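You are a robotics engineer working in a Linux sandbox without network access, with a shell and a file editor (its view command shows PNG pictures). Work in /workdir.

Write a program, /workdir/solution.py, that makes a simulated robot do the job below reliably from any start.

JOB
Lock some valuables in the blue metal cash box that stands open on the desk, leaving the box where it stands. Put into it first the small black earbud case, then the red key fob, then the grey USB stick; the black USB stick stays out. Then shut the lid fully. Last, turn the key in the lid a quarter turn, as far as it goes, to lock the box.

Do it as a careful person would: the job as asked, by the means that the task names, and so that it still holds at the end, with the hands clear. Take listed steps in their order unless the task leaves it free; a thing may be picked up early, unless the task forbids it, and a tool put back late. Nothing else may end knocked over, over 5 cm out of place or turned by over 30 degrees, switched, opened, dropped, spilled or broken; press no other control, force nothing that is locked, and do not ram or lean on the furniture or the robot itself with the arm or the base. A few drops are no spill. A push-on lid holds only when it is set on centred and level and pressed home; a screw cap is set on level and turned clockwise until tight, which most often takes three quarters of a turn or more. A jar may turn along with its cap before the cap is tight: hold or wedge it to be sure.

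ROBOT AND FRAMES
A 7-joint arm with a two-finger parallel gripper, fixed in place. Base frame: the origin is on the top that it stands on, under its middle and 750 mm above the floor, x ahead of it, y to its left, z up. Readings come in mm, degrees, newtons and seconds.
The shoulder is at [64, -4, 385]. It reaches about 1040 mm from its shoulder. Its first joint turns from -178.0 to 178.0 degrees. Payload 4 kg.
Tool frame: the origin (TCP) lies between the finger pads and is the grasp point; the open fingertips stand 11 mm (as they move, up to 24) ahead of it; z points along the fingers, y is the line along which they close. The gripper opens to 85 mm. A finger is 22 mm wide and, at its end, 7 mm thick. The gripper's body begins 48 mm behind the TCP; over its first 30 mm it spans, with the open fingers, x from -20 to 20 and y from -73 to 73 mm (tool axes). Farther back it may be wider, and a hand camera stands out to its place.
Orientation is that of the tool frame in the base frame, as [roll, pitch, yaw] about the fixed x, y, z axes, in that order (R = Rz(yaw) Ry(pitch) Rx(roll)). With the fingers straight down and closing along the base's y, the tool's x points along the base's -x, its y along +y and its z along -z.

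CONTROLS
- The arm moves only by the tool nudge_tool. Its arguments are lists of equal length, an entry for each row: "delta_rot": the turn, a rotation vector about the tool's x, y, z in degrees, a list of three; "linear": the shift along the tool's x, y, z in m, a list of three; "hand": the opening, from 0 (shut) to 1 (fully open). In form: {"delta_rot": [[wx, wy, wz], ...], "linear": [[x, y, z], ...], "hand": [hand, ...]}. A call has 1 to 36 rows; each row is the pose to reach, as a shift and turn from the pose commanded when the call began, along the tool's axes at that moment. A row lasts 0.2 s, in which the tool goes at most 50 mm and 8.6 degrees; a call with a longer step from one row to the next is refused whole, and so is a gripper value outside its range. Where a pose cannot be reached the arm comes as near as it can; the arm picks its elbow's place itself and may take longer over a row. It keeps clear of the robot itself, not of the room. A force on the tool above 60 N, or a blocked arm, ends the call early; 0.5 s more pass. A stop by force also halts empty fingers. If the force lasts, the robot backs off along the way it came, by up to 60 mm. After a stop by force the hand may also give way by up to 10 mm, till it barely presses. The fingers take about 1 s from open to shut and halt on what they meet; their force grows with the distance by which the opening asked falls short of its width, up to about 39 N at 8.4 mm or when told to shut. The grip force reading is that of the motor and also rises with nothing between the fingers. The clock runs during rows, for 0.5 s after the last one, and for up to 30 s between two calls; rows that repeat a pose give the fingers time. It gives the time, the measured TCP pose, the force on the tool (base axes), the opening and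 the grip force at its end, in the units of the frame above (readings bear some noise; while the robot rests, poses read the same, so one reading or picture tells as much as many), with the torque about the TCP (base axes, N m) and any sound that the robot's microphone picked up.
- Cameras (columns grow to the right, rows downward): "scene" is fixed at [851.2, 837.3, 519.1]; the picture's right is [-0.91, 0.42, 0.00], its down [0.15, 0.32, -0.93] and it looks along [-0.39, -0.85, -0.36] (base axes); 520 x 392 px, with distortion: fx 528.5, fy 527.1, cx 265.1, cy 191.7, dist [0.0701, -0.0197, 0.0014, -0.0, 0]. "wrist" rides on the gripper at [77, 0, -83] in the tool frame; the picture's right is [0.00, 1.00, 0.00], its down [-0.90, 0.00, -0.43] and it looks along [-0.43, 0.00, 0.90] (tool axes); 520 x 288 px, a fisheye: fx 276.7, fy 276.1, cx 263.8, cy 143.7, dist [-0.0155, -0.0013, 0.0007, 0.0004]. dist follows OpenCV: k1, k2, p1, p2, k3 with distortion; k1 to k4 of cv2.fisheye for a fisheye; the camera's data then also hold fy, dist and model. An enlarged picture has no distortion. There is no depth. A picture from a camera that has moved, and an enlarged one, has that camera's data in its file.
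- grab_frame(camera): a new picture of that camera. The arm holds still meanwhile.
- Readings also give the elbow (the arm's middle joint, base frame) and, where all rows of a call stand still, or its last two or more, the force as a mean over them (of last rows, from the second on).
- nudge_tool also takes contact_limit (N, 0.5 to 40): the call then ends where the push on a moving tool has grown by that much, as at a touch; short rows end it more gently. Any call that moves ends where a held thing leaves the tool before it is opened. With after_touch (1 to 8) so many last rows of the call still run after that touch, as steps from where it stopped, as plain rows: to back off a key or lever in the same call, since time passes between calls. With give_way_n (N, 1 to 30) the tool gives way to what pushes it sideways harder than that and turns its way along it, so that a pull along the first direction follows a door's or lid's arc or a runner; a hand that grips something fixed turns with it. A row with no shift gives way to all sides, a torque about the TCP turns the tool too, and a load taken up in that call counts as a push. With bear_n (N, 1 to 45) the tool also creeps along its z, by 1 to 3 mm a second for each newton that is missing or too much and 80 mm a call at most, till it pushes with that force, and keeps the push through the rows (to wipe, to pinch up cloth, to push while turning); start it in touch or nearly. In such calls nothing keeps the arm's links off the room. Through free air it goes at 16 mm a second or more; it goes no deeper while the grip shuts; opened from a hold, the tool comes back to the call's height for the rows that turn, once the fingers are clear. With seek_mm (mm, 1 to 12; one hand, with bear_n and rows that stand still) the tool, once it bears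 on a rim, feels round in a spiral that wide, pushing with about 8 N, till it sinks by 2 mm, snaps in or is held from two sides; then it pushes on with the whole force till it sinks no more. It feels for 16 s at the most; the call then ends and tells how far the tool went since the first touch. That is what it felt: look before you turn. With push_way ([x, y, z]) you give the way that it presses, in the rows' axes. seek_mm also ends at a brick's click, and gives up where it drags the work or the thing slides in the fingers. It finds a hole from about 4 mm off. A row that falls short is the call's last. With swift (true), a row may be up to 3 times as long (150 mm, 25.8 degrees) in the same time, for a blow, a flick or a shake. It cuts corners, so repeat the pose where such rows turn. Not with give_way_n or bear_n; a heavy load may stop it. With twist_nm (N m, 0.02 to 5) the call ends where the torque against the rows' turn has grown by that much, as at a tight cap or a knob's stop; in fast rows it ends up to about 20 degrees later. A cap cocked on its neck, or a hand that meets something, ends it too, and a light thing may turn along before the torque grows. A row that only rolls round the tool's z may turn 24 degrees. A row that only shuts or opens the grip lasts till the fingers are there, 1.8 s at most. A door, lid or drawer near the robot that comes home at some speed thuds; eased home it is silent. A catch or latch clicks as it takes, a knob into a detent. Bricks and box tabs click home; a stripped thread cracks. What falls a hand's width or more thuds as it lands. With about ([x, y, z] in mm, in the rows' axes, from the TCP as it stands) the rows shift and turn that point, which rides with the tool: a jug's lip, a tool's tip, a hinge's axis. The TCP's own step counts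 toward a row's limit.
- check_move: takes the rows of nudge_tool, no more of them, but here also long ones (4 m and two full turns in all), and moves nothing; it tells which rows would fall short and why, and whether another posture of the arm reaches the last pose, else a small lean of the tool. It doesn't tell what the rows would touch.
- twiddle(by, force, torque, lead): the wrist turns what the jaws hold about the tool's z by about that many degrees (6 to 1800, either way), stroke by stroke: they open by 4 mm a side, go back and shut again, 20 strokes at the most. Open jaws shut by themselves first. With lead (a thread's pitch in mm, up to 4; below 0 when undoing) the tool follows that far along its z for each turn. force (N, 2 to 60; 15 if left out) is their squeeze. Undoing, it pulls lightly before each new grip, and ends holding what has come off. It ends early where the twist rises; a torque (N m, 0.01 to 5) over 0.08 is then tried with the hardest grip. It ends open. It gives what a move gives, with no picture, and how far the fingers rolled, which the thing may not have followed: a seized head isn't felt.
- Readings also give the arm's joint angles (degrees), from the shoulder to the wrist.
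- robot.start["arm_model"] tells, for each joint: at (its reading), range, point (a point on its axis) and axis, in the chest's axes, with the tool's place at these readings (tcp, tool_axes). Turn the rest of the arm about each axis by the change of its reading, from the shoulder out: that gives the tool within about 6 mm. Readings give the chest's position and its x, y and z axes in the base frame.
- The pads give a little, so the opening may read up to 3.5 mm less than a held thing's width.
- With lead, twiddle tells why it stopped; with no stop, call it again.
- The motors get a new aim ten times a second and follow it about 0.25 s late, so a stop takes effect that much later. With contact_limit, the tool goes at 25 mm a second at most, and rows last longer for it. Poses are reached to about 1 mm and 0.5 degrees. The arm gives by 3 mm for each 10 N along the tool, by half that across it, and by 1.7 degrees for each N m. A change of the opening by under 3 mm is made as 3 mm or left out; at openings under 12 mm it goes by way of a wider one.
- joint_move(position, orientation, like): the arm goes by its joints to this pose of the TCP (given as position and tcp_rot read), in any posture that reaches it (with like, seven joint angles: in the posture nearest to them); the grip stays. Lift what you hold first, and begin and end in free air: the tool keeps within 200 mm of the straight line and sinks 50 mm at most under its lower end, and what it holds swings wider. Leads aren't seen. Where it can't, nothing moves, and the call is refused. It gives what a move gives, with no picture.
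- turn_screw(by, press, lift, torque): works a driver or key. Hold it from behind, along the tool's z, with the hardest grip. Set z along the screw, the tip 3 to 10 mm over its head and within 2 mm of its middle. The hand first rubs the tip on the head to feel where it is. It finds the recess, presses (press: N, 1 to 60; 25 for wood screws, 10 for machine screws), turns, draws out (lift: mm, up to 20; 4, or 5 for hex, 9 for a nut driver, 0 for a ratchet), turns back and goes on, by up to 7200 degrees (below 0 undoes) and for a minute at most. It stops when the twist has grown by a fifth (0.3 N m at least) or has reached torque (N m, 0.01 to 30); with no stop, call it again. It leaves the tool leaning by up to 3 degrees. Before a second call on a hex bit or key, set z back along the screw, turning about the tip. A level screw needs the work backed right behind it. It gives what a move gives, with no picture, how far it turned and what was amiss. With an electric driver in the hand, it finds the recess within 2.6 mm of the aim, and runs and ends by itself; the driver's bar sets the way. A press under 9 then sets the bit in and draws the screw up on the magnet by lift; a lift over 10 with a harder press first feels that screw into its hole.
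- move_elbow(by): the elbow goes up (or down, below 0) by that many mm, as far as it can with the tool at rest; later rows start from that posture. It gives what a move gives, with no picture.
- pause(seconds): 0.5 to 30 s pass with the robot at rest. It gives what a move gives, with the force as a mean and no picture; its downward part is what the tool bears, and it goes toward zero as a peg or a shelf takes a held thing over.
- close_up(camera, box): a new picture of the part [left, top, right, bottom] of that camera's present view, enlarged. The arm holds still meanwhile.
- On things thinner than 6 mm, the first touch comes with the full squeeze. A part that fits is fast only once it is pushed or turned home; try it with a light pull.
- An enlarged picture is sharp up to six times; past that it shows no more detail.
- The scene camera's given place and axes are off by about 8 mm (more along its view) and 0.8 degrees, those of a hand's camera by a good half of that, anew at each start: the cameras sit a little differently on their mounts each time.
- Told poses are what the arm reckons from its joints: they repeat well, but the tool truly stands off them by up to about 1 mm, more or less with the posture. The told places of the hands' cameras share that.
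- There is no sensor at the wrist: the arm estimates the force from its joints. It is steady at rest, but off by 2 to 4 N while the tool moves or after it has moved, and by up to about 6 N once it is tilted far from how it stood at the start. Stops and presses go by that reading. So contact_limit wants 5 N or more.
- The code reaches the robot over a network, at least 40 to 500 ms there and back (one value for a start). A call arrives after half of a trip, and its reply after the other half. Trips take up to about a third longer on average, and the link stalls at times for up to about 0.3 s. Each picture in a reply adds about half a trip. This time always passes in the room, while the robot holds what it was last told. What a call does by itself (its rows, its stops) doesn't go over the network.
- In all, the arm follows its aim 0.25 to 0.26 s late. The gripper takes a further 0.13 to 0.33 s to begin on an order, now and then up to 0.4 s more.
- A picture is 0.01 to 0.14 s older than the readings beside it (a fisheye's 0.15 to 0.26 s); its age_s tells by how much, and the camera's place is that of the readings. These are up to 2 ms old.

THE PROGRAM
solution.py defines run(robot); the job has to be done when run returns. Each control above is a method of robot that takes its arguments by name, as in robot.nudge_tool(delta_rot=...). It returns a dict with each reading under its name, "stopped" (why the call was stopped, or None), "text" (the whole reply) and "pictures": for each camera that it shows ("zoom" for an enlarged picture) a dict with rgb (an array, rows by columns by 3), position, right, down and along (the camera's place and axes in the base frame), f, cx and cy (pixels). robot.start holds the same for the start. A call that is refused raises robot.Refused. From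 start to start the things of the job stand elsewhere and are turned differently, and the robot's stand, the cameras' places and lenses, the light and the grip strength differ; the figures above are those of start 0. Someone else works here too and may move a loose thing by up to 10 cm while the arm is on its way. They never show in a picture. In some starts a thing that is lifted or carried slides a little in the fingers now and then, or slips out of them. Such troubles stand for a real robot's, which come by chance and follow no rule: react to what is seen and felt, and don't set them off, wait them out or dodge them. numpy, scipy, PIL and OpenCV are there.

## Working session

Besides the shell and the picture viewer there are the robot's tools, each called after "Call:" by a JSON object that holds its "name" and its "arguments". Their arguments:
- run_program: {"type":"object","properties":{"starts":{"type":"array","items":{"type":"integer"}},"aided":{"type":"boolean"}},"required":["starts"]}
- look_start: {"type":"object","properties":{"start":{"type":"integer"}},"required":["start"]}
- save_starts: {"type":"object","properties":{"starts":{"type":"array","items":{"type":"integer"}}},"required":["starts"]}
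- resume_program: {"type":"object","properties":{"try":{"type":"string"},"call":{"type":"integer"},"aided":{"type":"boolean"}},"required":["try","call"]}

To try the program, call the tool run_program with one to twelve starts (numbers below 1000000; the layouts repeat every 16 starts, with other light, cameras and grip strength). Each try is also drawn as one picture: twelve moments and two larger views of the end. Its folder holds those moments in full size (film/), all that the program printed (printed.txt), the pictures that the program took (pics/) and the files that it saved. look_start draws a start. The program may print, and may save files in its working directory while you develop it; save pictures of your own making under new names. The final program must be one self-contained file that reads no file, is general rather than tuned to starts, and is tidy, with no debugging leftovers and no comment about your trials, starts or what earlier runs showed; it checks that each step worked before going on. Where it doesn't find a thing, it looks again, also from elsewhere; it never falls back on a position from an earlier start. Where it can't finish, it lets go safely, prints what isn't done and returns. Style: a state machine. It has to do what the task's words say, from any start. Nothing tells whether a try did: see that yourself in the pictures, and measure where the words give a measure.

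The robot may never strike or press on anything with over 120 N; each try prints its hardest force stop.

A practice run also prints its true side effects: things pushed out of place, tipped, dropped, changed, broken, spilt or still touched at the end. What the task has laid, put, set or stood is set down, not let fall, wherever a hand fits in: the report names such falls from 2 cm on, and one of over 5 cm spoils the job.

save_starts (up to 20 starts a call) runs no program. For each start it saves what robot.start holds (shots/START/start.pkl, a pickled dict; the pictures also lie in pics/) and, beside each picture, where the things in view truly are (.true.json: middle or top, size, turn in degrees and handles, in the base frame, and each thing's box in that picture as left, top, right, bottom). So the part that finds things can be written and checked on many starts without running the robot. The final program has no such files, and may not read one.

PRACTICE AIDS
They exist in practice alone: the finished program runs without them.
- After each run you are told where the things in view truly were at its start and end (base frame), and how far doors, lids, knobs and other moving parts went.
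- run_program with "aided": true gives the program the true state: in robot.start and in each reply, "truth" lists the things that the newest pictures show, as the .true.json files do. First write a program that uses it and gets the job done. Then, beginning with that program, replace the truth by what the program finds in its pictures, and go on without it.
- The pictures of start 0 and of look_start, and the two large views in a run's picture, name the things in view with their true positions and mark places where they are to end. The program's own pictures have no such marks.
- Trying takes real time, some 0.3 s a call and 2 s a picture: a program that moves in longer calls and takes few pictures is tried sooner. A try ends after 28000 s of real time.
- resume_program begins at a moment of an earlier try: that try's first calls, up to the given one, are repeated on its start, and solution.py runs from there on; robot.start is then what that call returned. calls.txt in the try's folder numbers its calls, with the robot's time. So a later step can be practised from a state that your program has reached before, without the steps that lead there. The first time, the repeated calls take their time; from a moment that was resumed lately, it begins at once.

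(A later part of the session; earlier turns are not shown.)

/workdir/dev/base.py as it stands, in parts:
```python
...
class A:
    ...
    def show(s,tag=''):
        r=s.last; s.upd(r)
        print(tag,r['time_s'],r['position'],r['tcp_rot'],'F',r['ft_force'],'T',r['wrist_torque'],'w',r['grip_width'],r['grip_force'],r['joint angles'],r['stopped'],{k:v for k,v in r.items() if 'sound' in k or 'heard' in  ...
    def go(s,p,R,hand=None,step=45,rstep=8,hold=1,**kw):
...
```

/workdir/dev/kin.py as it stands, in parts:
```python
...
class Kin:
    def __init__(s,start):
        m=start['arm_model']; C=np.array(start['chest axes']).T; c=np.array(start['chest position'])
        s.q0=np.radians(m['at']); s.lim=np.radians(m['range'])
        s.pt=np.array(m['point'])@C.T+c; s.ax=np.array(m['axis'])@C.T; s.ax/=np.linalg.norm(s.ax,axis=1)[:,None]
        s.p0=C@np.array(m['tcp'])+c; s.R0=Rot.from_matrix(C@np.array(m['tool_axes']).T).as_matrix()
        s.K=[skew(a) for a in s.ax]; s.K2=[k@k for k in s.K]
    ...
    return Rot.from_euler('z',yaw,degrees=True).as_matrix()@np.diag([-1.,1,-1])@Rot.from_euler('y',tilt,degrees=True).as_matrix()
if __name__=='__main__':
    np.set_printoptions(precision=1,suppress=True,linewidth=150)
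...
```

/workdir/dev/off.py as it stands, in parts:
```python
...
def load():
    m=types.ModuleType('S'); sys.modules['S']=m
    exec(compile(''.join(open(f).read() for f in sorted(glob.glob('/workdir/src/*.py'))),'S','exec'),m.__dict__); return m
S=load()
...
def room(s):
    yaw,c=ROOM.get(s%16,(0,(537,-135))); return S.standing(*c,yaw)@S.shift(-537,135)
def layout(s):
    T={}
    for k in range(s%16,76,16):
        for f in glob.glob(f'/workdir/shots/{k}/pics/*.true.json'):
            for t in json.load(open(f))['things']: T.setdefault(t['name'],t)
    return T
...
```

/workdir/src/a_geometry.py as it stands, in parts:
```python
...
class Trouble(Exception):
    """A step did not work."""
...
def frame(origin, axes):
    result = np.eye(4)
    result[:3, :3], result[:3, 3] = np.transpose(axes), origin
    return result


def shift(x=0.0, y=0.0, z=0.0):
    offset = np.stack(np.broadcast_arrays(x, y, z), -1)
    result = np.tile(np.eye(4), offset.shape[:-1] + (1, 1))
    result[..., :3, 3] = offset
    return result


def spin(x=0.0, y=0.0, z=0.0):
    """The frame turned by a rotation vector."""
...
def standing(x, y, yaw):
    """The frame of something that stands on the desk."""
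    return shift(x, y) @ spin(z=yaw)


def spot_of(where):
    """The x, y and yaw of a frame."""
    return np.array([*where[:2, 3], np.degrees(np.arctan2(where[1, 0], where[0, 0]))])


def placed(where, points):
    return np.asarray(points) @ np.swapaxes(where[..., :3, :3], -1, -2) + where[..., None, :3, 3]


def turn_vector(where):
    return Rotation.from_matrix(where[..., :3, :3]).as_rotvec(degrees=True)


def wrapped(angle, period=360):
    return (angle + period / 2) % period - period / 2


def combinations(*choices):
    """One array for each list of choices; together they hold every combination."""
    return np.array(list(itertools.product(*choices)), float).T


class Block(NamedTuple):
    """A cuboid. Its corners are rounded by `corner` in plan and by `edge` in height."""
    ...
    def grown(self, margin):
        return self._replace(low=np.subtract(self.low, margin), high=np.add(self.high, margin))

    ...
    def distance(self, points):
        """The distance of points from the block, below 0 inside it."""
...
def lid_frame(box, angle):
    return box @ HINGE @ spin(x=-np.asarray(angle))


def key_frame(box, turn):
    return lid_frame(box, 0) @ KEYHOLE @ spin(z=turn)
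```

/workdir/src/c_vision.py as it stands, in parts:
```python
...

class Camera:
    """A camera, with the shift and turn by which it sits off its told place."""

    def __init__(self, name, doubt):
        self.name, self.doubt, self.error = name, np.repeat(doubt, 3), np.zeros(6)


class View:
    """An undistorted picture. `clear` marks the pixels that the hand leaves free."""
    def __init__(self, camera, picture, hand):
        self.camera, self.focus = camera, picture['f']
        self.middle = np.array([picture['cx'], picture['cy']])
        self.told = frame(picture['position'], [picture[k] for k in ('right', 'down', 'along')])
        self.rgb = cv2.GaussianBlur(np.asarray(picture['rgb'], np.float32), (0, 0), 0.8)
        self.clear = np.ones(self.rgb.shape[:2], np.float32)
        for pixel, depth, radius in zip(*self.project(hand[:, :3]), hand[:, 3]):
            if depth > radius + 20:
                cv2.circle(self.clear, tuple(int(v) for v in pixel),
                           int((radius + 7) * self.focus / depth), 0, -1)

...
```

```bash
cd /workdir/src && cat > b_motion.py <<'E'
# ------------------------------------------------------------------ motion

FULL_OPENING = 85
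NO_LOAD = np.zeros((0, 4))
BODY_BALLS = np.array([(0, 0, -122, 42), (0, 0, -160, 42), (0, 0, -200, 42), (0, 0, -238, 44),
                       (0, 0, -275, 50), (0, 0, -310, 58), (-40, 0, -98, 24), (83, 0, -100, 22),
                       (55, 0, -112, 16), (58, -25, -152, 26), (58, 25, -152, 26)], float)


def fingertip(width):
    """How far the fingertips stand ahead of the TCP."""
    return np.sqrt(57 ** 2 - (width / 2 - 6) ** 2) - 33


def finger_balls(width):
    """Balls (x, y, z, radius) in the tool frame that cover the fingers and the palm."""
    tip, half = fingertip(width), width / 2
    quarter = np.array([(7.5, half + 3.5, tip - 3.5, 3.5), (4, half + 7, tip - 14, 7),
                        (4, half + 7, tip - 29, 7), (9, half + 25, tip - 48, 9),
                        (7, 50 + width / 12, -62 - width / 4, 14)])
    palm = [(0, y, -71, 24) for y in (-22, 0, 22)]
    return np.vstack([quarter * (x, y, 1, 1) for x in (-1, 1) for y in (-1, 1)] + [palm])


class Chain:
    """The arm's kinematics, for many postures at a time."""
    FOREARM = np.array([(0.17, 46), (0.34, 46), (0.5, 46), (0.67, 48), (0.84, 54), (1, 68)])
    UPPER_ARM = np.array([(0.15, 55), (0.3, 50), (0.45, 50)])

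    def __init__(self, start):
        model, chest = start['arm_model'], frame(start['chest position'], start['chest axes'])
        self.zero = np.array(model['at'], float)
        self.low, self.high = np.transpose(model['range'])
        self.points = placed(chest, model['point'])
        self.axes = np.array(model['axis']) @ chest[:3, :3].T
        self.axes /= np.linalg.norm(self.axes, axis=1, keepdims=True)
        self.tool = chest @ frame(model['tcp'], model['tool_axes'])

    def forward(self, postures):
        """The tool frames, and the joints' points and axes."""
        moved, points, axes = np.eye(4)[None], [], []
        for point, axis, angle in zip(self.points, self.axes, np.radians(postures - self.zero).T):
            cross = np.cross(np.eye(3), axis)
            twist = np.zeros((4, 4))
            twist[:3, :3], twist[:3, 3] = cross, -cross @ point
            moved = moved @ (np.eye(4) + np.sin(angle)[:, None, None] * twist
                             + (1 - np.cos(angle))[:, None, None] * (twist @ twist))
            points.append(moved[:, :3, :3] @ point + moved[:, :3, 3])
            axes.append(moved[:, :3, :3] @ axis)
        return moved @ self.tool, np.stack(points, 1), np.stack(axes, 1)

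    def solve(self, postures, goals, steps=10):
        """The postures nearest to the given ones that reach the goals, and which of them do."""
        for _ in range(steps):
            tools, points, axes = self.forward(postures)
            miss = np.hstack([(goals[:, :3, 3] - tools[:, :3, 3]) / 1000,
                              np.radians(turn_vector(goals @ np.swapaxes(tools, 1, 2)))])
            effect = np.concatenate([np.cross(axes, tools[:, None, :3, 3] - points) / 1000, axes], 2)
            square = np.swapaxes(effect, 1, 2) @ effect + 1e-4 * np.eye(6)
            change = np.degrees(effect @ np.linalg.solve(square, miss[..., None]))[..., 0]
            change /= np.maximum(1, np.abs(change).max(1, keepdims=True) / 30)
            postures = np.clip(postures + change, self.low, self.high)
        return postures, (np.abs(miss).max(1) < 3e-4) & (self.slack(postures) > 0.7)

    def slack(self, postures):
        """How far the nearest joint is from its limit."""
        return np.minimum(postures - self.low, self.high - postures).min(1)

    def guess(self, goals, swivel):
        """Elbow-up postures from which to solve for the goals."""
        wrist = placed(goals, [(0, 0, -310)])[:, 0] - self.points[0]
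        bearing = np.degrees(np.arctan2(wrist[:, 1], wrist[:, 0]))
        yaw = np.degrees(np.arctan2(-goals[:, 0, 1], goals[:, 1, 1]))
        postures = np.tile([0.0, 30, 0, 90, 0, 60, 0], (len(goals), 1))
        postures[:, 0], postures[:, 2] = bearing - 0.6 * swivel, swivel
        postures[:, 6] = wrapped(180 - bearing + yaw)
        return postures

    def clearance(self, postures, width, load, blocks):
        """The least distance of the arm, the hand and its load from the blocks and the desk."""
        tools, joints, _ = self.forward(postures)
        fingers = np.vstack([finger_balls(width), load])
        hand = np.vstack([fingers, BODY_BALLS])
        shoulder, elbow, wrist = (joints[:, None, k] for k in (1, 3, 5))
        centres = np.hstack([placed(tools, hand[:, :3]),
                             wrist + self.FOREARM[:, :1] * (elbow - wrist),
                             elbow + self.UPPER_ARM[:, :1] * (shoulder - elbow)])
        gaps = centres[..., 2].copy()
        gaps[:, :len(fingers)] += 35
        for block in blocks:
            np.minimum(gaps, block.distance(centres), out=gaps)
        return (gaps - np.r_[hand[:, 3], self.FOREARM[:, 1], self.UPPER_ARM[:, 1]]).min(1)


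class Planner:
    """Chooses postures, and ways between them, that keep clear of the room."""
    LEVERS = np.array([9, 9, 5, 7, 4, 5, 1.5])  # mm that the arm sweeps for a degree of each joint

    def __init__(self, chain, room):
        self.chain, self.room = chain, room

    def choose(self, moves, penalties, now, width, load=NO_LOAD, blocks=None, least=3):
        """The best of many moves, each a row of tool frames: its index and its first posture.

        `blocks` holds the obstacles for each step of a move, where they are not the room's.
        """
        blocks = blocks or [self.room.blocks()] * moves.shape[1]
        index, swivel = combinations(range(len(moves)), (0, -40, 40))
        index = index.astype(int)
        first = postures = self.chain.solve(self.chain.guess(moves[index, 0], swivel),
                                            moves[index, 0])[0]
        costs = (penalties[index] + np.abs(swivel) / 40
                 + np.linalg.norm((first - now) * self.LEVERS, axis=1) / 250)
        for step, obstacles in enumerate(blocks):
            postures, reached = self.chain.solve(postures, moves[index, step], 7)
            gaps = self.chain.clearance(postures, width, load, obstacles)
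            costs += (120 / np.clip(gaps, 1, 60) + 12 / np.clip(self.chain.slack(postures), 1, 12)
                      ) / len(blocks)
            good = reached & (gaps > least)
            if not good.any():
                raise Trouble('the hand has no room there')
            index, first, postures, costs = index[good], first[good], postures[good], costs[good]
        best = costs.argmin()
        return index[best], first[best]

    def route(self, start, goal, width, load=NO_LOAD):
        """Postures from start to goal; a load is kept low and over the desk."""
        blocks = self.room.blocks()
        ends = np.array([start, goal])
        least = min(12, self.chain.clearance(ends, width, load, blocks).min() - 1.5)

        def rates(postures):
            gaps = self.chain.clearance(postures, width, load, blocks)
            places = self.chain.forward(postures)[0][:, :3, 3]
            rate = 1 + (35 / np.maximum(gaps, 3)) ** 2 + np.maximum(70 - places[:, 2], 0) / 5
            if len(load):
                rate += places[:, 2] / 120 + self.room.overhang(places) / 15
            return np.where(gaps > least, rate, np.inf)

        nodes = ends
        for count, spread in ((500, 110), (1500, 170), (3000, 240)):
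            nodes = np.vstack([nodes, self.scatter(start, goal, count, spread)])
            node_rates = rates(nodes)
            nodes, node_rates = nodes[node_rates < np.inf], node_rates[node_rates < np.inf]
            path = self.cheapest(nodes, node_rates, rates)
            if path is not None:
                return path
        raise Trouble('there is no free way')

    def scatter(self, start, goal, count, spread):
        postures = start + RANDOM.uniform(size=(count, 1)) * (goal - start)
        tools = self.chain.forward(postures)[0]
        noise = RANDOM.normal(size=(7, count)) * spread
        tools = shift(*noise[:3]) @ tools @ spin(*noise[3:6] / [[8], [8], [3]])
        tools[:, 2, 3] = 70 + np.abs(tools[:, 2, 3] - 70)
        postures[:, 2] += noise[6] / 8
        postures = self.chain.solve(postures, tools, 6)[0]
        return np.clip(postures, self.chain.low + 2, self.chain.high - 2)

    def cheapest(self, nodes, node_rates, rates):
        """The cheapest path from node 0 to node 1. Edges are checked only as they are used."""
        scaled = nodes * self.LEVERS
        near = spatial.cKDTree(scaled).query(scaled, min(len(nodes), 20))[1]
        pairs = np.column_stack([np.repeat(np.arange(len(nodes)), near.shape[1]), near.ravel()])
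        pairs = np.vstack([pairs, combinations((0, 1), range(len(nodes))).T.astype(int)])
        a, b = np.unique(np.sort(pairs[pairs[:, 0] != pairs[:, 1]]), axis=0).T
        lengths = np.linalg.norm(scaled[a] - scaled[b], axis=1)
        costs = lengths * np.minimum(node_rates[a], node_rates[b]) + 60
        unchecked = {pair: k for k, pair in enumerate(zip(a, b))}
        for _ in range(1500):
            graph = sparse.csr_matrix((costs, (a, b)), (len(nodes),) * 2)
            totals, previous = sparse.csgraph.dijkstra(graph, False, 1, True)
            if totals[0] == np.inf:
                return None
            path = [0]
            while path[-1] != 1:
                path.append(previous[path[-1]])
            edges = [tuple(sorted(pair)) for pair in zip(path, path[1:])]
            edges = [unchecked.pop(pair) for pair in edges if pair in unchecked]
            if not edges:
                return nodes[path]
            for k in edges:
                along = np.linspace(nodes[a[k]], nodes[b[k]], int(lengths[k] / 12) + 3)
                costs[k] = lengths[k] * rates(along).mean() + 60
        return None


class Arm:
    """The robot's controls and readings."""

    def __init__(self, robot):
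        self.robot, self.stopped = robot, None
        self.read(robot.start)
        self.aim, self.opening = self.pose, min(self.width, FULL_OPENING)

    def read(self, reply):
        turn = Rotation.from_euler('xyz', reply['tcp_rot'], degrees=True)
        self.pose = frame(reply['position'], turn.as_matrix().T)
        self.posture = np.array(reply['joint angles'], float)
        self.width, self.stopped = reply['grip_width'], reply.get('stopped')
        self.force = np.array(reply['ft_force'], float)

    def follow(self, poses, **options):
        """Goes through the poses, one a row. True unless the robot stopped early."""
        for first in range(0, len(poses), 36):
            rows = np.linalg.inv(self.aim) @ np.array(poses[first:first + 36])
            self.read(self.robot.nudge_tool(
                delta_rot=turn_vector(rows).tolist(), linear=(rows[:, :3, 3] / 1000).tolist(),
                hand=[self.opening / FULL_OPENING] * len(rows), **options))
            self.aim = self.pose if self.stopped else self.aim @ rows[-1]
            if self.stopped:
                return False
        return True

    def line(self, goal, pace=20, **options):
        """Goes straight to a pose, by `pace` mm a row."""
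        step = np.linalg.inv(self.aim) @ goal
        turn = turn_vector(step)
        count = int(max(np.linalg.norm(step[:3, 3]) / pace, np.linalg.norm(turn) / 5)) + 1
        parts = np.r_[np.arange(1, count + 1) / count, 1]
        return self.follow(self.aim @ shift(*np.outer(step[:3, 3], parts))
                           @ spin(*np.outer(turn, parts)), **options)

    def grip(self, opening):
        self.opening = float(np.clip(opening, 0, FULL_OPENING))
        self.follow([self.aim] * 4)

    def swing(self, chain, path):
        """Goes by the joints along a path of postures. True unless it stopped or strayed."""
        for start, end in zip(path, path[1:]):
            pieces = int(np.abs((end - start) / (30, 30, 30, 40, 40, 40, 120)).max()) + 1
            for posture in np.linspace(start, end, pieces + 1)[1:]:
                pose = chain.forward(posture[None])[0][0]
                angles = Rotation.from_matrix(pose[:3, :3]).as_euler('xyz', degrees=True)
                try:
                    self.read(self.robot.joint_move(position=pose[:3, 3].tolist(),
                                                    orientation=angles.tolist(),
                                                    like=posture.tolist()))
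                except self.robot.Refused:
                    return False
                self.aim = self.pose if self.stopped else pose
                if self.stopped or np.abs(self.posture - posture).max() > 8:
                    return False
        return True


E
cat > d_room.py <<'E'
# -------------------------------------------------------- the room and the job

class Thing(NamedTuple):
    """A loose thing; its x is its long side."""
    name: str
    size: tuple
    corner: float
    edge: float

    def block(self, where):
        length, width, height = self.size
        return Block((-length / 2, -width / 2, 0), (length / 2, width / 2, height),
                     self.corner, self.edge, where)


CASE = Thing('the earbud case', (62, 48, 25), 20, 10)
FOB = Thing('the key fob', (50, 28, 12), 5, 3)
GREY_STICK = Thing('the grey USB stick', (56, 18, 8), 2, 1)
BLACK_STICK = Thing('the black USB stick', (56, 18, 8), 2, 1)


class Room:
    """Where things were last seen."""

    def __init__(self):
        self.box = self.monitor = self.desk = None
        self.lid = LID_OPEN
        self.things = {}

    def fixtures(self):
        return ([*STAND] + [part.at(self.monitor) for part in MONITOR]
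                + [wall.at(self.desk) for wall in WALLS])

    def box_parts(self, angle):
        lid = lid_frame(self.box, angle)
        return ([wall.at(self.box) for wall in TRAY_WALLS]
                + [LID.at(lid), KEY_BOW.at(lid @ KEYHOLE), TAB.at(lid)])

    def blocks(self, but=None):
        return (self.fixtures() + self.box_parts(self.lid)
                + [thing.block(where) for thing, where in self.things.items() if thing != but])

    def overhang(self, places):
        """How far places lie outside the part of the desk that would catch a falling thing."""
        inner = DESK.grown((-70, -70, 2000)).at(self.desk)
        return np.maximum(inner.distance(places), 0)


def pinch(height, tilt, width):
    """The tool frame that grips a thing of this height, in the frame of its foot."""
    lean = np.radians(np.abs(tilt))
    depth = (height / 2 - 2.5 - 11 * np.sin(lean)) / np.cos(lean)
    return shift(z=height / 2) @ DOWN @ spin(y=tilt) @ shift(z=depth - fingertip(width))


E
```

```text
(no output)
```

```bash
cd /workdir/src && cat > e_job.py <<'E'
class Eyes:
    """Takes pictures."""

    def __init__(self, robot, arm):
        self.robot, self.arm, self.lenses = robot, arm, robot.start['pictures']
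        self.scene, self.wrist = Camera('scene', (8, 0.8)), Camera('wrist', (4, 0.5))
        self.mount = np.linalg.inv(arm.pose) @ camera_frame(self.lenses['wrist'])
        self.load = NO_LOAD

    def look(self, camera, point=None, radius=None):
        """A view of all that lies within `radius` of a point, or the camera's whole view."""
        lens = self.lenses[camera.name]
        size = np.array(lens['rgb'].shape[1::-1])
        middle, half = size / 2, size / 2
        if point is not None:
            pose = self.arm.pose @ self.mount if camera is self.wrist else camera_frame(lens)
            ray = placed(np.linalg.inv(pose), [point])[0]
            aside = np.linalg.norm(ray[:2]) + 1e-6
            angle = np.arctan2(aside, ray[2])
            spread = angle if camera is self.wrist else np.tan(min(angle, 1.4))
            half = np.clip(lens['f'] * np.arctan(radius / np.linalg.norm(ray)), 20, size / 2)
            middle = (lens['cx'], lens['cy']) + lens['f'] * spread * ray[:2] / aside
            middle = np.clip(middle, half, size - half)
        box = [int(edge) for edge in np.r_[middle - half, middle + half]]
        picture = self.robot.close_up(camera=camera.name, box=box)['pictures']['zoom']
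        hand = np.vstack([finger_balls(self.arm.width), self.load]
                         + [BODY_BALLS] * (camera is self.scene))
        return View(camera, picture, np.c_[placed(self.arm.pose, hand[:, :3]), hand[:, 3]])


class State(enum.Enum):
    SURVEY = enum.auto()
    CALIBRATE = enum.auto()
    FIND = enum.auto()
    APPROACH = enum.auto()
    GRASP = enum.auto()
    CARRY = enum.auto()
    SET_DOWN = enum.auto()
    CHECK_THING = enum.auto()
    CLOSE_LID = enum.auto()
    CHECK_LID = enum.auto()
    TURN_KEY = enum.auto()
    CHECK_KEY = enum.auto()
    RETREAT = enum.auto()
    GIVE_UP = enum.auto()
    END = enum.auto()


class Job:
    """The state machine. Each state is a method that returns the next state."""
    HIGH = 480
    HOVER = 75

    def __init__(self, robot):
        self.arm, self.chain, self.room = Arm(robot), Chain(robot.start), Room()
        self.eyes, self.planner = Eyes(robot, self.arm), Planner(self.chain, self.room)
        self.waiting = [CASE, FOB, GREY_STICK]
        self.target = self.held = self.span = None

    def run(self):
        state = State.SURVEY
        visits = collections.Counter()
        while state is not State.END:
            visits[state, len(self.waiting)] += 1
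            if visits[state, len(self.waiting)] > 6:
                return
            self.trace(state)
            state = getattr(self, state.name.lower())()

    def go(self, posture):
        for _ in range(3):
            path = self.planner.route(self.arm.posture, posture, self.arm.width, self.eyes.load)
            if self.arm.swing(self.chain, path):
                return
            if self.held is not None and self.arm.width < self.span / 2:
                raise Trouble('slipped')
        raise Trouble('the arm does not get there')

    def go_and_face(self, point, distance, yaws=range(0, 360, 30), aside=None):
        """Brings the wrist camera to face a point with nothing in between."""
        yaw, tilt, lean, scale = combinations(yaws, (-15, 0, 12, 25, 40), (-20, 0, 20), (1, 1.3))
        camera = self.eyes.mount[:3, 3] + np.outer(distance * scale, self.eyes.mount[:3, 2])
        poses = shift(*point) @ spin(z=yaw) @ DOWN @ spin(lean, tilt) @ shift(*-camera.T)
        sight = placed(self.eyes.mount, [(0, 0, d) for d in np.arange(100, distance - 25, 20)])
        penalties = np.hypot(tilt - 25, lean) / 8 + 6 * (scale - 1)
        self.go(self.planner.choose(poses[:, None], penalties, self.arm.posture, self.arm.width,
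                                    np.c_[sight, np.zeros(len(sight))], least=15)[1])

    def survey(self):
        arm, eyes, room = self.arm, self.eyes, self.room
        arm.line(shift(z=max(self.HIGH - arm.pose[2, 3], 1)) @ arm.aim, contact_limit=15)
        views = [eyes.look(eyes.scene), eyes.look(eyes.wrist)]
        self.see_box_roughly(views)
        axis = self.chain.points[0, :2]
        way = room.box[:2, 3] - axis
        bearing = np.degrees(np.arctan2(way[1], way[0]))
        side = 1 if arm.posture[6] > 0 else -1
        for radius, roll in ((300, 160), (430, 60), (360, -70)):
            pose = standing(*axis, bearing) @ shift(radius, 0, self.HIGH) @ spin(z=side * roll - 180) @ DOWN
            posture = self.chain.solve(self.chain.guess(pose[None], 0), pose[None])[0][0]
            if not arm.swing(self.chain, [arm.posture, posture]):
                raise Trouble('the arm does not get there')
            views += [eyes.look(eyes.wrist), eyes.look(eyes.wrist, room.box[:3, 3] + (0, 0, 60), 220)]
        views += [eyes.look(eyes.scene), eyes.look(eyes.scene, room.box[:3, 3] + (0, 0, 100), 200)]
        self.see_room(views)
        return State.CALIBRATE

    def calibrate(self):
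        middle = self.room.box[:3, 3] + (0, 0, 40)
        yaw = spot_of(self.arm.pose @ DOWN)[2]
        for turn in (0, 180):
            self.go_and_face(middle, 290, yaw + turn + np.arange(-45, 46, 15))
            self.eyes.look(self.eyes.wrist, middle, 190)
        return State.FIND

    def find(self):
        self.see_thing(self.waiting[0], True)
        return State.APPROACH

    def approach(self):
        thing, arm, room = self.waiting[0], self.arm, self.room
        for _ in range(4):
            where = room.things[thing]
            options = []
            for across, span in ((0, thing.size[1]), (90, thing.size[0])):
                flip, tilt, lean = combinations((0, 180), range(-45, 46, 5), (-12, -6, 0, 6, 12))
                grips = where @ spin(z=flip + across) @ pinch(thing.size[2], tilt, span)
                grips = shift(z=span / 2 * np.sin(np.radians(np.abs(lean)))) @ grips @ spin(x=lean)
                moves = grips[:, None] @ shift(z=-self.HOVER * np.array([1, 0.5, 0.2, 0]))
                penalties = (np.abs(tilt) / 6 + np.abs(lean) / 2) * (25 / thing.size[2]) ** 0.5
                try:
                    index, posture = self.planner.choose(moves, penalties, arm.posture, min(span + 18, 85),
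                                                         blocks=[room.blocks(but=thing)] * 4)
                except Trouble:
                    continue
                options.append((penalties[index] + across / 20, span, grips[index], posture))
            if not options:
                raise Trouble('the hand has no room there')
            _, self.span, self.target, posture = min(options, key=lambda option: option[0])
            self.go(posture)
            if abs(arm.opening - min(self.span + 18, 85)) > 1:
                arm.grip(self.span + 18)
            self.see_thing(thing, False)
            if np.abs(room.things[thing].copy() - where)[:2, 3].max() < 2.5:
                return State.GRASP
        return State.FIND

    def grasp(self):
        thing, arm = self.waiting[0], self.arm
        hover = arm.aim
        if arm.line(self.target, 5, contact_limit=10):
            arm.grip(0)
            if abs(arm.width - self.span) < 6:
                self.held = np.linalg.inv(arm.pose) @ self.room.things.pop(thing)
                length, width, height = thing.size
                radius = height / 2
                balls = [(x * (length / 2 - radius), y * (width / 2 - radius), radius)
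                         for x in (-1, 0, 1) for y in (-1, 1)]
                self.eyes.load = np.c_[placed(self.held, balls), np.full(6, radius)]
                arm.line(hover, 10)
                if arm.width > self.span / 2:
                    return State.CARRY
                self.held, self.eyes.load = None, NO_LOAD
                return State.FIND
            arm.grip(self.span + 18)
        arm.line(hover, 10)
        return State.FIND

    def carry(self):
        arm, room = self.arm, self.room
        self.see_box(False)
        for _ in range(3):
            box = room.box
            x, y, yaw, lean = combinations(range(-60, 61, 15), range(-40, 41, 20), range(0, 360, 45), (0, 8, 16))
            slots = box @ shift(x, y, TRAY_FLOOR) @ spin(z=yaw)
            out = box[:2, 3] - self.chain.points[0, :2]
            out /= np.linalg.norm(out)
            slots[:, :3, :3] = spin(-out[1] * lean, out[0] * lean)[:, :3, :3] @ slots[:, :3, :3]
            moves = shift(z=np.array([80, 55, 30, 0])) @ (slots @ np.linalg.inv(self.held))[:, None]
            penalties = lean / 3 + (60 - np.abs(x)) / 20
            index, posture = self.planner.choose(moves, penalties, arm.posture, self.span + 10, self.eyes.load)
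            self.target = moves[index, -1]
            try:
                self.go(posture)
            except Trouble:
                self.held, self.eyes.load = None, NO_LOAD
                return State.FIND
            self.see_box(True)
            if np.abs(room.box - box)[:2, 3].max() < 3:
                return State.SET_DOWN
        return State.CARRY

    def set_down(self):
        thing, arm = self.waiting[0], self.arm
        hover = arm.aim
        if arm.line(shift(z=10) @ self.target, 5, contact_limit=10):
            arm.line(shift(z=-4) @ self.target, 1.5, contact_limit=7)
        self.room.things[thing] = arm.pose @ self.held
        arm.grip(self.span + 10)
        self.held, self.eyes.load = None, NO_LOAD
        arm.line(hover, 12)
        return State.CHECK_THING

    def check_thing(self):
        thing = self.waiting[0]
        self.see_thing(thing, False)
        if TRAY.at(self.room.box).distance(self.room.things[thing][:3, 3]) > 0:
            return State.FIND
        self.waiting.pop(0)
        return State.FIND if self.waiting else State.CLOSE_LID

    def close_lid(self):
        arm, room = self.arm, self.room
        self.go_and_face(room.box[:3, 3] + (0, 0, 40), 290)
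        self.see_box(True)

        def arc(angles, flip, first, last, lean):
            done = 1 - angles / room.lid
            tab = placed(lid_frame(room.box, angles), [(0, -164.5, 5.5)])[:, 0]
            return (shift(*tab.T) @ spin(z=spot_of(room.box)[2]) @ shift(0, -3.5, -2 * done)
                    @ spin(x=first + (last - first) * done) @ spin(y=lean) @ spin(z=90 + flip)
                    @ DOWN @ shift(z=8 - fingertip(50)))

        options = combinations((0, 180), range(-40, 41, 10), range(-20, 21, 10), range(-15, 16, 5)).T
        angles = np.linspace(room.lid, 0, 7)
        moves = np.array([arc(angles, *option) for option in options])
        moves = np.hstack([moves[:, :1] @ shift(z=-45), moves, moves[:, -1:] @ shift(z=-60)])
        blocks = [room.fixtures() + room.box_parts(angle)[:-1] for angle in np.r_[room.lid, angles, 0]]
        penalties = np.abs(options[:, 1:]) @ (0.1, 0.1, 0.4)
        index, posture = self.planner.choose(moves, penalties, arm.posture, 64, blocks=blocks, least=-1)
        arm.grip(64)
        self.go(posture)
        arm.line(moves[index, 1], 5, contact_limit=10)
        arm.grip(48)
        self.trace('tab', options[index])
        arm.follow(arc(np.linspace(room.lid, 6, 33), *options[index]))
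        self.trace('arc')
        arm.follow(arc(np.r_[np.linspace(5, 0, 9), 0, 0], *options[index]))
        self.trace('home')
        arm.grip(64)
        arm.line(moves[index, -1], 12)
        room.lid = 0
        return State.CHECK_LID

    def check_lid(self):
        self.go_and_face(self.room.box[:3, 3] + (0, 0, 60), 260)
        self.see_box(True)
        self.eyes.look(self.eyes.wrist, key_frame(self.room.box, 0)[:3, 3] + (0, 0, 20), 45)
        return State.TURN_KEY

    def turn_key(self):
        arm, room = self.arm, self.room
        key = key_frame(room.box, 0)[:3, 3] + (0, 0, 16)
        out = key[:2] - self.chain.points[0, :2]
        out /= np.linalg.norm(out)

        def twist(turns, flip, lean):
            return (shift(*key) @ spin(-out[1] * lean, out[0] * lean)
                    @ spin(z=spot_of(room.box)[2] + 90 + flip + turns) @ DOWN @ shift(z=-fingertip(3)))

        options = combinations((0, 180), range(0, 13, 3)).T
        moves = np.array([twist(np.linspace(0, 95, 5), *option) for option in options])
        moves = np.hstack([moves[:, :1] @ shift(z=-50), moves])
        blocks = [room.fixtures() + [LID.at(lid_frame(room.box, 0))]] * 6
        index, posture = self.planner.choose(moves, options[:, 1], arm.posture, 25, blocks=blocks)
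        arm.grip(25)
        self.go(posture)
        arm.line(moves[index, 1], 5, contact_limit=10)
        arm.grip(0)
        self.trace('key', options[index])
        turns = np.r_[0, 0, np.linspace(0, 80, 18), np.linspace(82, 95, 8), 95, 95]
        arm.follow(twist(turns, *options[index]) @ shift(z=3))
        self.trace('turned')
        arm.follow(twist(np.full(2, 93.0), *options[index]))
        arm.grip(25)
        arm.line(arm.aim @ shift(z=-70), 12)
        return State.CHECK_KEY

    def check_key(self):
        self.eyes.look(self.eyes.wrist, key_frame(self.room.box, 0)[:3, 3] + (0, 0, 20), 45)
        self.go_and_face(self.room.box[:3, 3] + (0, 0, 60), 260)
        self.see_box(True)
        self.eyes.look(self.eyes.wrist, key_frame(self.room.box, 0)[:3, 3] + (0, 0, 20), 45)
        return State.END


def run(robot):
    Job(robot).run()
E
python3 - <<'E'
import re
p='/workdir/src/c_vision.py'; s=open(p).read()
s=s.replace("frame(picture['position'], [picture[k] for k in ('right', 'down', 'along')])","camera_frame(picture)")
s=s.replace("class Camera:","def camera_frame(picture):\n    return frame(picture['position'], [picture[axis] for axis in ('right', 'down', 'along')])\n\n\nclass Camera:")
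open(p,'w').write(s)
E
cd /workdir/dev && cat > wrap1.py <<'E'


# ======== dev: truth in place of vision
import pickle, time
np.set_printoptions(precision=1, suppress=True, linewidth=170)
class Spy:
    def __init__(s, robot):
        s.r = robot; s.start = robot.start; s.Refused = robot.Refused; s.T = {}; s.pics = []; s.tag = ''; s.n = 0; s.last = robot.start; s.upd(robot.start)
    def upd(s, r):
        for t in r.get('truth') or []:
            o = s.T.get(t['name'])
            if o and 'coin' not in t['name'] and 'box ' not in t['name'] and np.abs(np.subtract(o['centre'], t['centre'])).max() > 4 and s.tag not in ('GRASP', 'CARRY', 'SET_DOWN'):
                print('   MOVED', t['name'], o['centre'], t['centre'], s.tag, s.last['position'], s.n)
            s.T[t['name']] = t
    def __getattr__(s, k):
        def f(**kw):
            s.n += 1
            try: r = getattr(s.r, k)(**kw)
            except s.Refused as e: print('   REFUSED', k, e); raise
            s.upd(r)
            if k == 'close_up':
                p = dict(r['pictures']['zoom']); p.update(camera=kw['camera'], tag=s.tag, T=dict(s.T), seen=r.get('truth'), pose=s.job.arm.pose, width=s.job.arm.width, load=s.job.eyes.load, n=s.n, todo=len(s.job.waiting)); s.pics.append(p)
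            else:
                s.last = r
                if r.get('stopped') or r.get('heard'): print('   STOP', s.n, k, r['position'], r['ft_force'], r['grip_width'], str(r['stopped'])[:70], r.get('heard'))
                if k == 'joint_move' and np.abs(np.subtract(r['joint angles'], kw['like'])).max() > 3: print('   JM off', r['joint angles'], np.array(kw['like']))
            return r
        return f
ROOMS = [standing(*c, yaw) @ shift(-537, 135) for yaw, c in ((0, (537, -135)), (0, (487, -135)), (-45, (320, -440)), (-90, (-135, -537)), (-90, (-35, -537)))]
NAMES = {CASE: 'earbud case', FOB: 'key fob', GREY_STICK: 'USB stick'}
def tframe(t):
    return shift(z=t['foot_top_z'][0]) @ standing(*t['centre'][:2], t['yaw'] + 90 * (t['name'] == 'USB stick'))
class Dev(Job):
    def trace(s, state, *a):
        spy = s.arm.robot
        if isinstance(state, State): spy.tag = state.name
        T = spy.T
        print(getattr(state, 'name', state), *a, spy.n, spy.last['time_s'], s.arm.pose[:3, 3], s.arm.posture.round(), 'w', s.arm.width, 'F', s.arm.force,
              *(() if s.waiting else ('lid', T['cash box lid']['now'], 'key', T['cash box key']['now'], T['cash box']['centre'], T['cash box']['yaw'])))
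    def see_box_roughly(s, views): s.room.box = tframe(s.arm.robot.T['cash box'])
    def see_box(s, near):
        if near: s.eyes.look(s.eyes.wrist)
        else: s.eyes.look(s.eyes.scene, s.room.box[:3, 3] + (0, 0, 100), 230)
        s.see_box_roughly(None)
    def see_room(s, views):
        T = s.arm.robot.T; st = np.array(T['USB stick']['centre'], float)
        R = min(ROOMS, key=lambda R: np.linalg.norm(placed(R, [(537, -135, 0)])[0][:2] - T['monitor']['centre'][:2]))
        s.room.desk = R @ shift(445, -65); s.room.monitor = R @ shift(537, -109)
        local = placed(np.linalg.inv(R), [st])[0]
        s.room.things[BLACK_STICK] = R @ standing(400 - local[0], -222, 90)
        for t, n in NAMES.items():
            if n in T: s.room.things[t] = tframe(T[n])
    def see_thing(s, thing, far):
        T = s.arm.robot.T
        if far:
            s.go_and_face(tframe(T[NAMES[thing]])[:3, 3] + np.r_[RANDOM.normal(size=2) * 30, 0] if thing != GREY_STICK else tframe(T[NAMES[thing]])[:3, 3], 330)
            s.eyes.look(s.eyes.wrist)
            s.eyes.look(s.eyes.wrist, tframe(T[NAMES[thing]])[:3, 3], 200)
        else:
            s.eyes.look(s.eyes.wrist, s.room.things[thing][:3, 3], 120)
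        s.room.things[thing] = tframe(T[NAMES[thing]])
def run(robot):
    spy = Spy(robot); spy.job = job = Dev(spy)
    try: job.run()
    except Trouble as e: print('TROUBLE', e)
    finally:
        for p in spy.pics: p['rgb'] = cv2.imencode('.png', p['rgb'])[1]
        pickle.dump(dict(pics=spy.pics, desk=job.room.desk, start={k: v for k, v in robot.start.items()}), open('log.pkl', 'wb'))
E
cat > build.sh <<'E'
#!/bin/bash
cd /workdir; cat src/*.py $1 > solution.py; python3 -m py_compile solution.py && wc -l solution.py
E
chmod +x build.sh; ./build.sh dev/wrap1.py
cat > fake.py <<'E'
# kinematic stand-in for the robot, to test planning offline
from off import *
import time
class Fake:
    class Refused(Exception): pass
    def __init__(s,n,T=None):
        s.start=pickle.load(open(f'/workdir/shots/{n}/start.pkl','rb')); s.ch=S.Chain(s.start); s.q=np.array(s.start['joint angles'],float); s.w=85.; s.t=0
        s.T=T or layout(n); s.T['monitor']=dict(name='monitor',centre=S.placed(room(n),[(537,-135,0)])[0].tolist()); s.start['truth']=list(s.T.values()); s.held=None; s.path=[]
    def rep(s):
        F=s.ch.forward(s.q[None])[0][0]
        if s.held:
            n,H=s.held; G=F@H; s.T[n]=dict(s.T[n],centre=G[:3,3].tolist(),yaw=S.spot_of(G)[2],foot_top_z=[G[2,3],0])
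        return {'position':F[:3,3].round(1).tolist(),'tcp_rot':S.Rotation.from_matrix(F[:3,:3]).as_euler('xyz',degrees=True).tolist(),'joint angles':s.q.tolist(),'grip_width':s.w,'ft_force':[0,0,0],'stopped':None,'time_s':round(s.t),'truth':list(s.T.values())}
    def joint_move(s,position,orientation,like):
        s.t+=1+np.abs(like-s.q).max()/20; s.q=np.array(like); r=s.rep(); s.path.append((bool(s.held),r['position'])); return r
    def nudge_tool(s,delta_rot,linear,hand,**kw):
        F=s.ch.forward(s.q[None])[0][0]; s.t+=.2*len(hand)+.7
        for w,d in zip(delta_rot,linear):
            G=F@S.shift(*np.array(d)*1000)@S.spin(*w); q,ok=s.ch.solve(s.q[None],G[None],5); s.q=q[0]
            if not ok[0]: print('   short',s.q)
        w=hand[-1]*85
        if s.held and w>s.w: s.held=None
        if not s.held:
            for n,size in (('earbud case',(62,48)),('key fob',(50,28)),('USB stick',(18,56))):
                t=s.T[n]
                if w==0 and np.linalg.norm(np.subtract(t['centre'],G[:3,3]))<35 and G[2,3]<50:
                    X=S.shift(z=t['foot_top_z'][0])@tframe(t); H=np.linalg.inv(G)@X; s.held=(n,H); w=size[0] if abs(H[1,0])>.7 else size[1]
            s.w=w
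        return s.rep()
    def close_up(s,camera,box):
        p=dict(s.start['pictures'][camera]); p['rgb']=p['rgb'][:8,:8]; return dict(pictures=dict(zoom=p),truth=list(s.T.values()))
if __name__=='__main__':
    import os; os.chdir('/tmp')
    exec(open('/workdir/dev/wrap1.py').read(),S.__dict__)
    for n in map(int,sys.argv[1:]):
        t=time.time(); f=Fake(n); print('=====',n); S.run(f); print('cpu',time.time()-t); print([np.array(p).round().tolist() for h,p in f.path if h])
E
python3 fake.py 0
```

```text
909 solution.py
===== 0
SURVEY 0 0.0 [380.1 320.7 452.3] [ 45.  19.   1.  74.  -0.  86. 135.] w 85.2 F [0. 0. 0.]
CALIBRATE 16 20 [412.2  74.8 480. ] [ 12.  -9.  -1. 105.   1.  62. -70.] w 85.0 F [0. 0. 0.]Traceback (most recent call last):
  File "/workdir/dev/fake.py", line 36, in <module>
    t=time.time(); f=Fake(n); print('=====',n); S.run(f); print('cpu',time.time()-t); print([np.array(p).round().tolist() for h,p in f.path if h])
                                                ~~~~~^^^
  File "<string>", line 64, in run
  File "S", line 621, in run
  File "S", line 665, in calibrate
  File "S", line 639, in go_and_face
  File "S", line 252, in choose
  File "S", line 199, in solve
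  File "S", line 61, in turn_vector
  File "scipy/spatial/transform/_rotation.pyx", line 1143, in scipy.spatial.transform._rotation.Rotation.from_matrix
ValueError: Non-positive determinant (left-handed or null coordinate frame) in rotation matrix 265: [[ 44369.1  59370.6 103640. ]
 [ 16157.6  21620.8  37741.3]
 [ 21995.4  29431.6  51378.9]].
```

```bash
cd /workdir && python3 - <<'E'
p='/workdir/src/b_motion.py'; s=open(p).read()
s=s.replace("""            miss = np.hstack([(goals[:, :3, 3] - tools[:, :3, 3]) / 1000,
                              np.radians(turn_vector(goals @ np.swapaxes(tools, 1, 2)))])
""","""            turn = turn_vector(goals[:, :3, :3] @ np.swapaxes(tools[:, :3, :3], 1, 2))
            miss = np.hstack([(goals[:, :3, 3] - tools[:, :3, 3]) / 1000, np.radians(turn)])
""")
open(p,'w').write(s)
E
cd dev; export OMP_NUM_THREADS=1 OPENBLAS_NUM_THREADS=1; python3 fake.py 0
```

```text
===== 0
SURVEY 0 0.0 [380.1 320.7 452.3] [ 45.  19.   1.  74.  -0.  86. 135.] w 85.2 F [0. 0. 0.]
CALIBRATE 16 20 [412.2  74.8 480. ] [ 12.   6.  -0.  86.   0.  88. -70.] w 85.0 F [0. 0. 0.]
FIND 23 40 [507.3  74.3 222.9] [ -1.  46.  -4.  78. -10.  78. 153.] w 85.0 F [0. 0. 0.]
APPROACH 27 52 [814.9   3.4 321.9] [  8.  52.   7.  45.  10.  63. -38.] w 85.0 F [0. 0. 0.]
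GRASP 30 59 [796.6  28.6 100.7] [ 4. 74.  2. 32.  0. 68. 68.] w 66.0 F [0. 0. 0.]
CARRY 33 67 [796.6  28.6 100.7] [ 4. 74.  2. 32.  0. 68. 68.] w 48 F [0. 0. 0.]
SET_DOWN 38 79 [456.   69.7 111.1] [   8.   42.   -1.  109.   -1.   34. -103.] w 48 F [0. 0. 0.]
CHECK_THING 42 89 [456.   69.7 111.1] [   8.   42.   -1.  109.   -1.   34. -103.] w 58.0 F [0. 0. 0.]
FIND 43 89 [456.   69.7 111.1] [   8.   42.   -1.  109.   -1.   34. -103.] w 58.0 F [0. 0. 0.]
APPROACH 46 95 [681.1  80.5 321.9] [ 11.  31.   3.  86.   4.  38. -11.] w 58.0 F [0. 0. 0.]
GRASP 50 101 [705.  110.  100.9] [ 10.  65.   1.  55.  -1.  61. -64.] w 46.0 F [0. 0. 0.]
CARRY 53 109 [705.  110.  100.9] [ 10.  65.   1.  55.  -1.  61. -64.] w 28 F [0. 0. 0.]
SET_DOWN 57 115 [513.5 117.9 110.9] [ 14.  45.   0. 102.  -0.  33.  26.] w 28 F [0. 0. 0.]
CHECK_THING 61 126 [513.5 117.9 110.9] [ 14.  45.   0. 102.  -0.  33.  26.] w 38.0 F [0. 0. 0.]
FIND 62 126 [513.5 117.9 110.9] [ 14.  45.   0. 102.  -0.  33.  26.] w 38.0 F [0. 0. 0.]
APPROACH 69 140 [ 210.6 -221.7  321.9] [ -33.   15.    6.  112.   15.   73. -147.] w 38.0 F [0. 0. 0.]
GRASP 76 162 [ 187.8 -222.   102. ] [-50.  36.   7. 139.   8.   8. 137.] w 36.0 F [0. 0. 0.]
CARRY 79 170 [ 187.8 -222.   102. ] [-50.  36.   7. 139.   8.   8. 137.] w 18 F [0. 0. 0.]
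TROUBLE the hand has no room there
cpu 5.471271753311157
[[695.0, 78.0, 116.0], [551.0, 122.0, 138.0], [456.0, 70.0, 111.0], [647.0, 97.0, 185.0], [514.0, 118.0, 111.0]]
```

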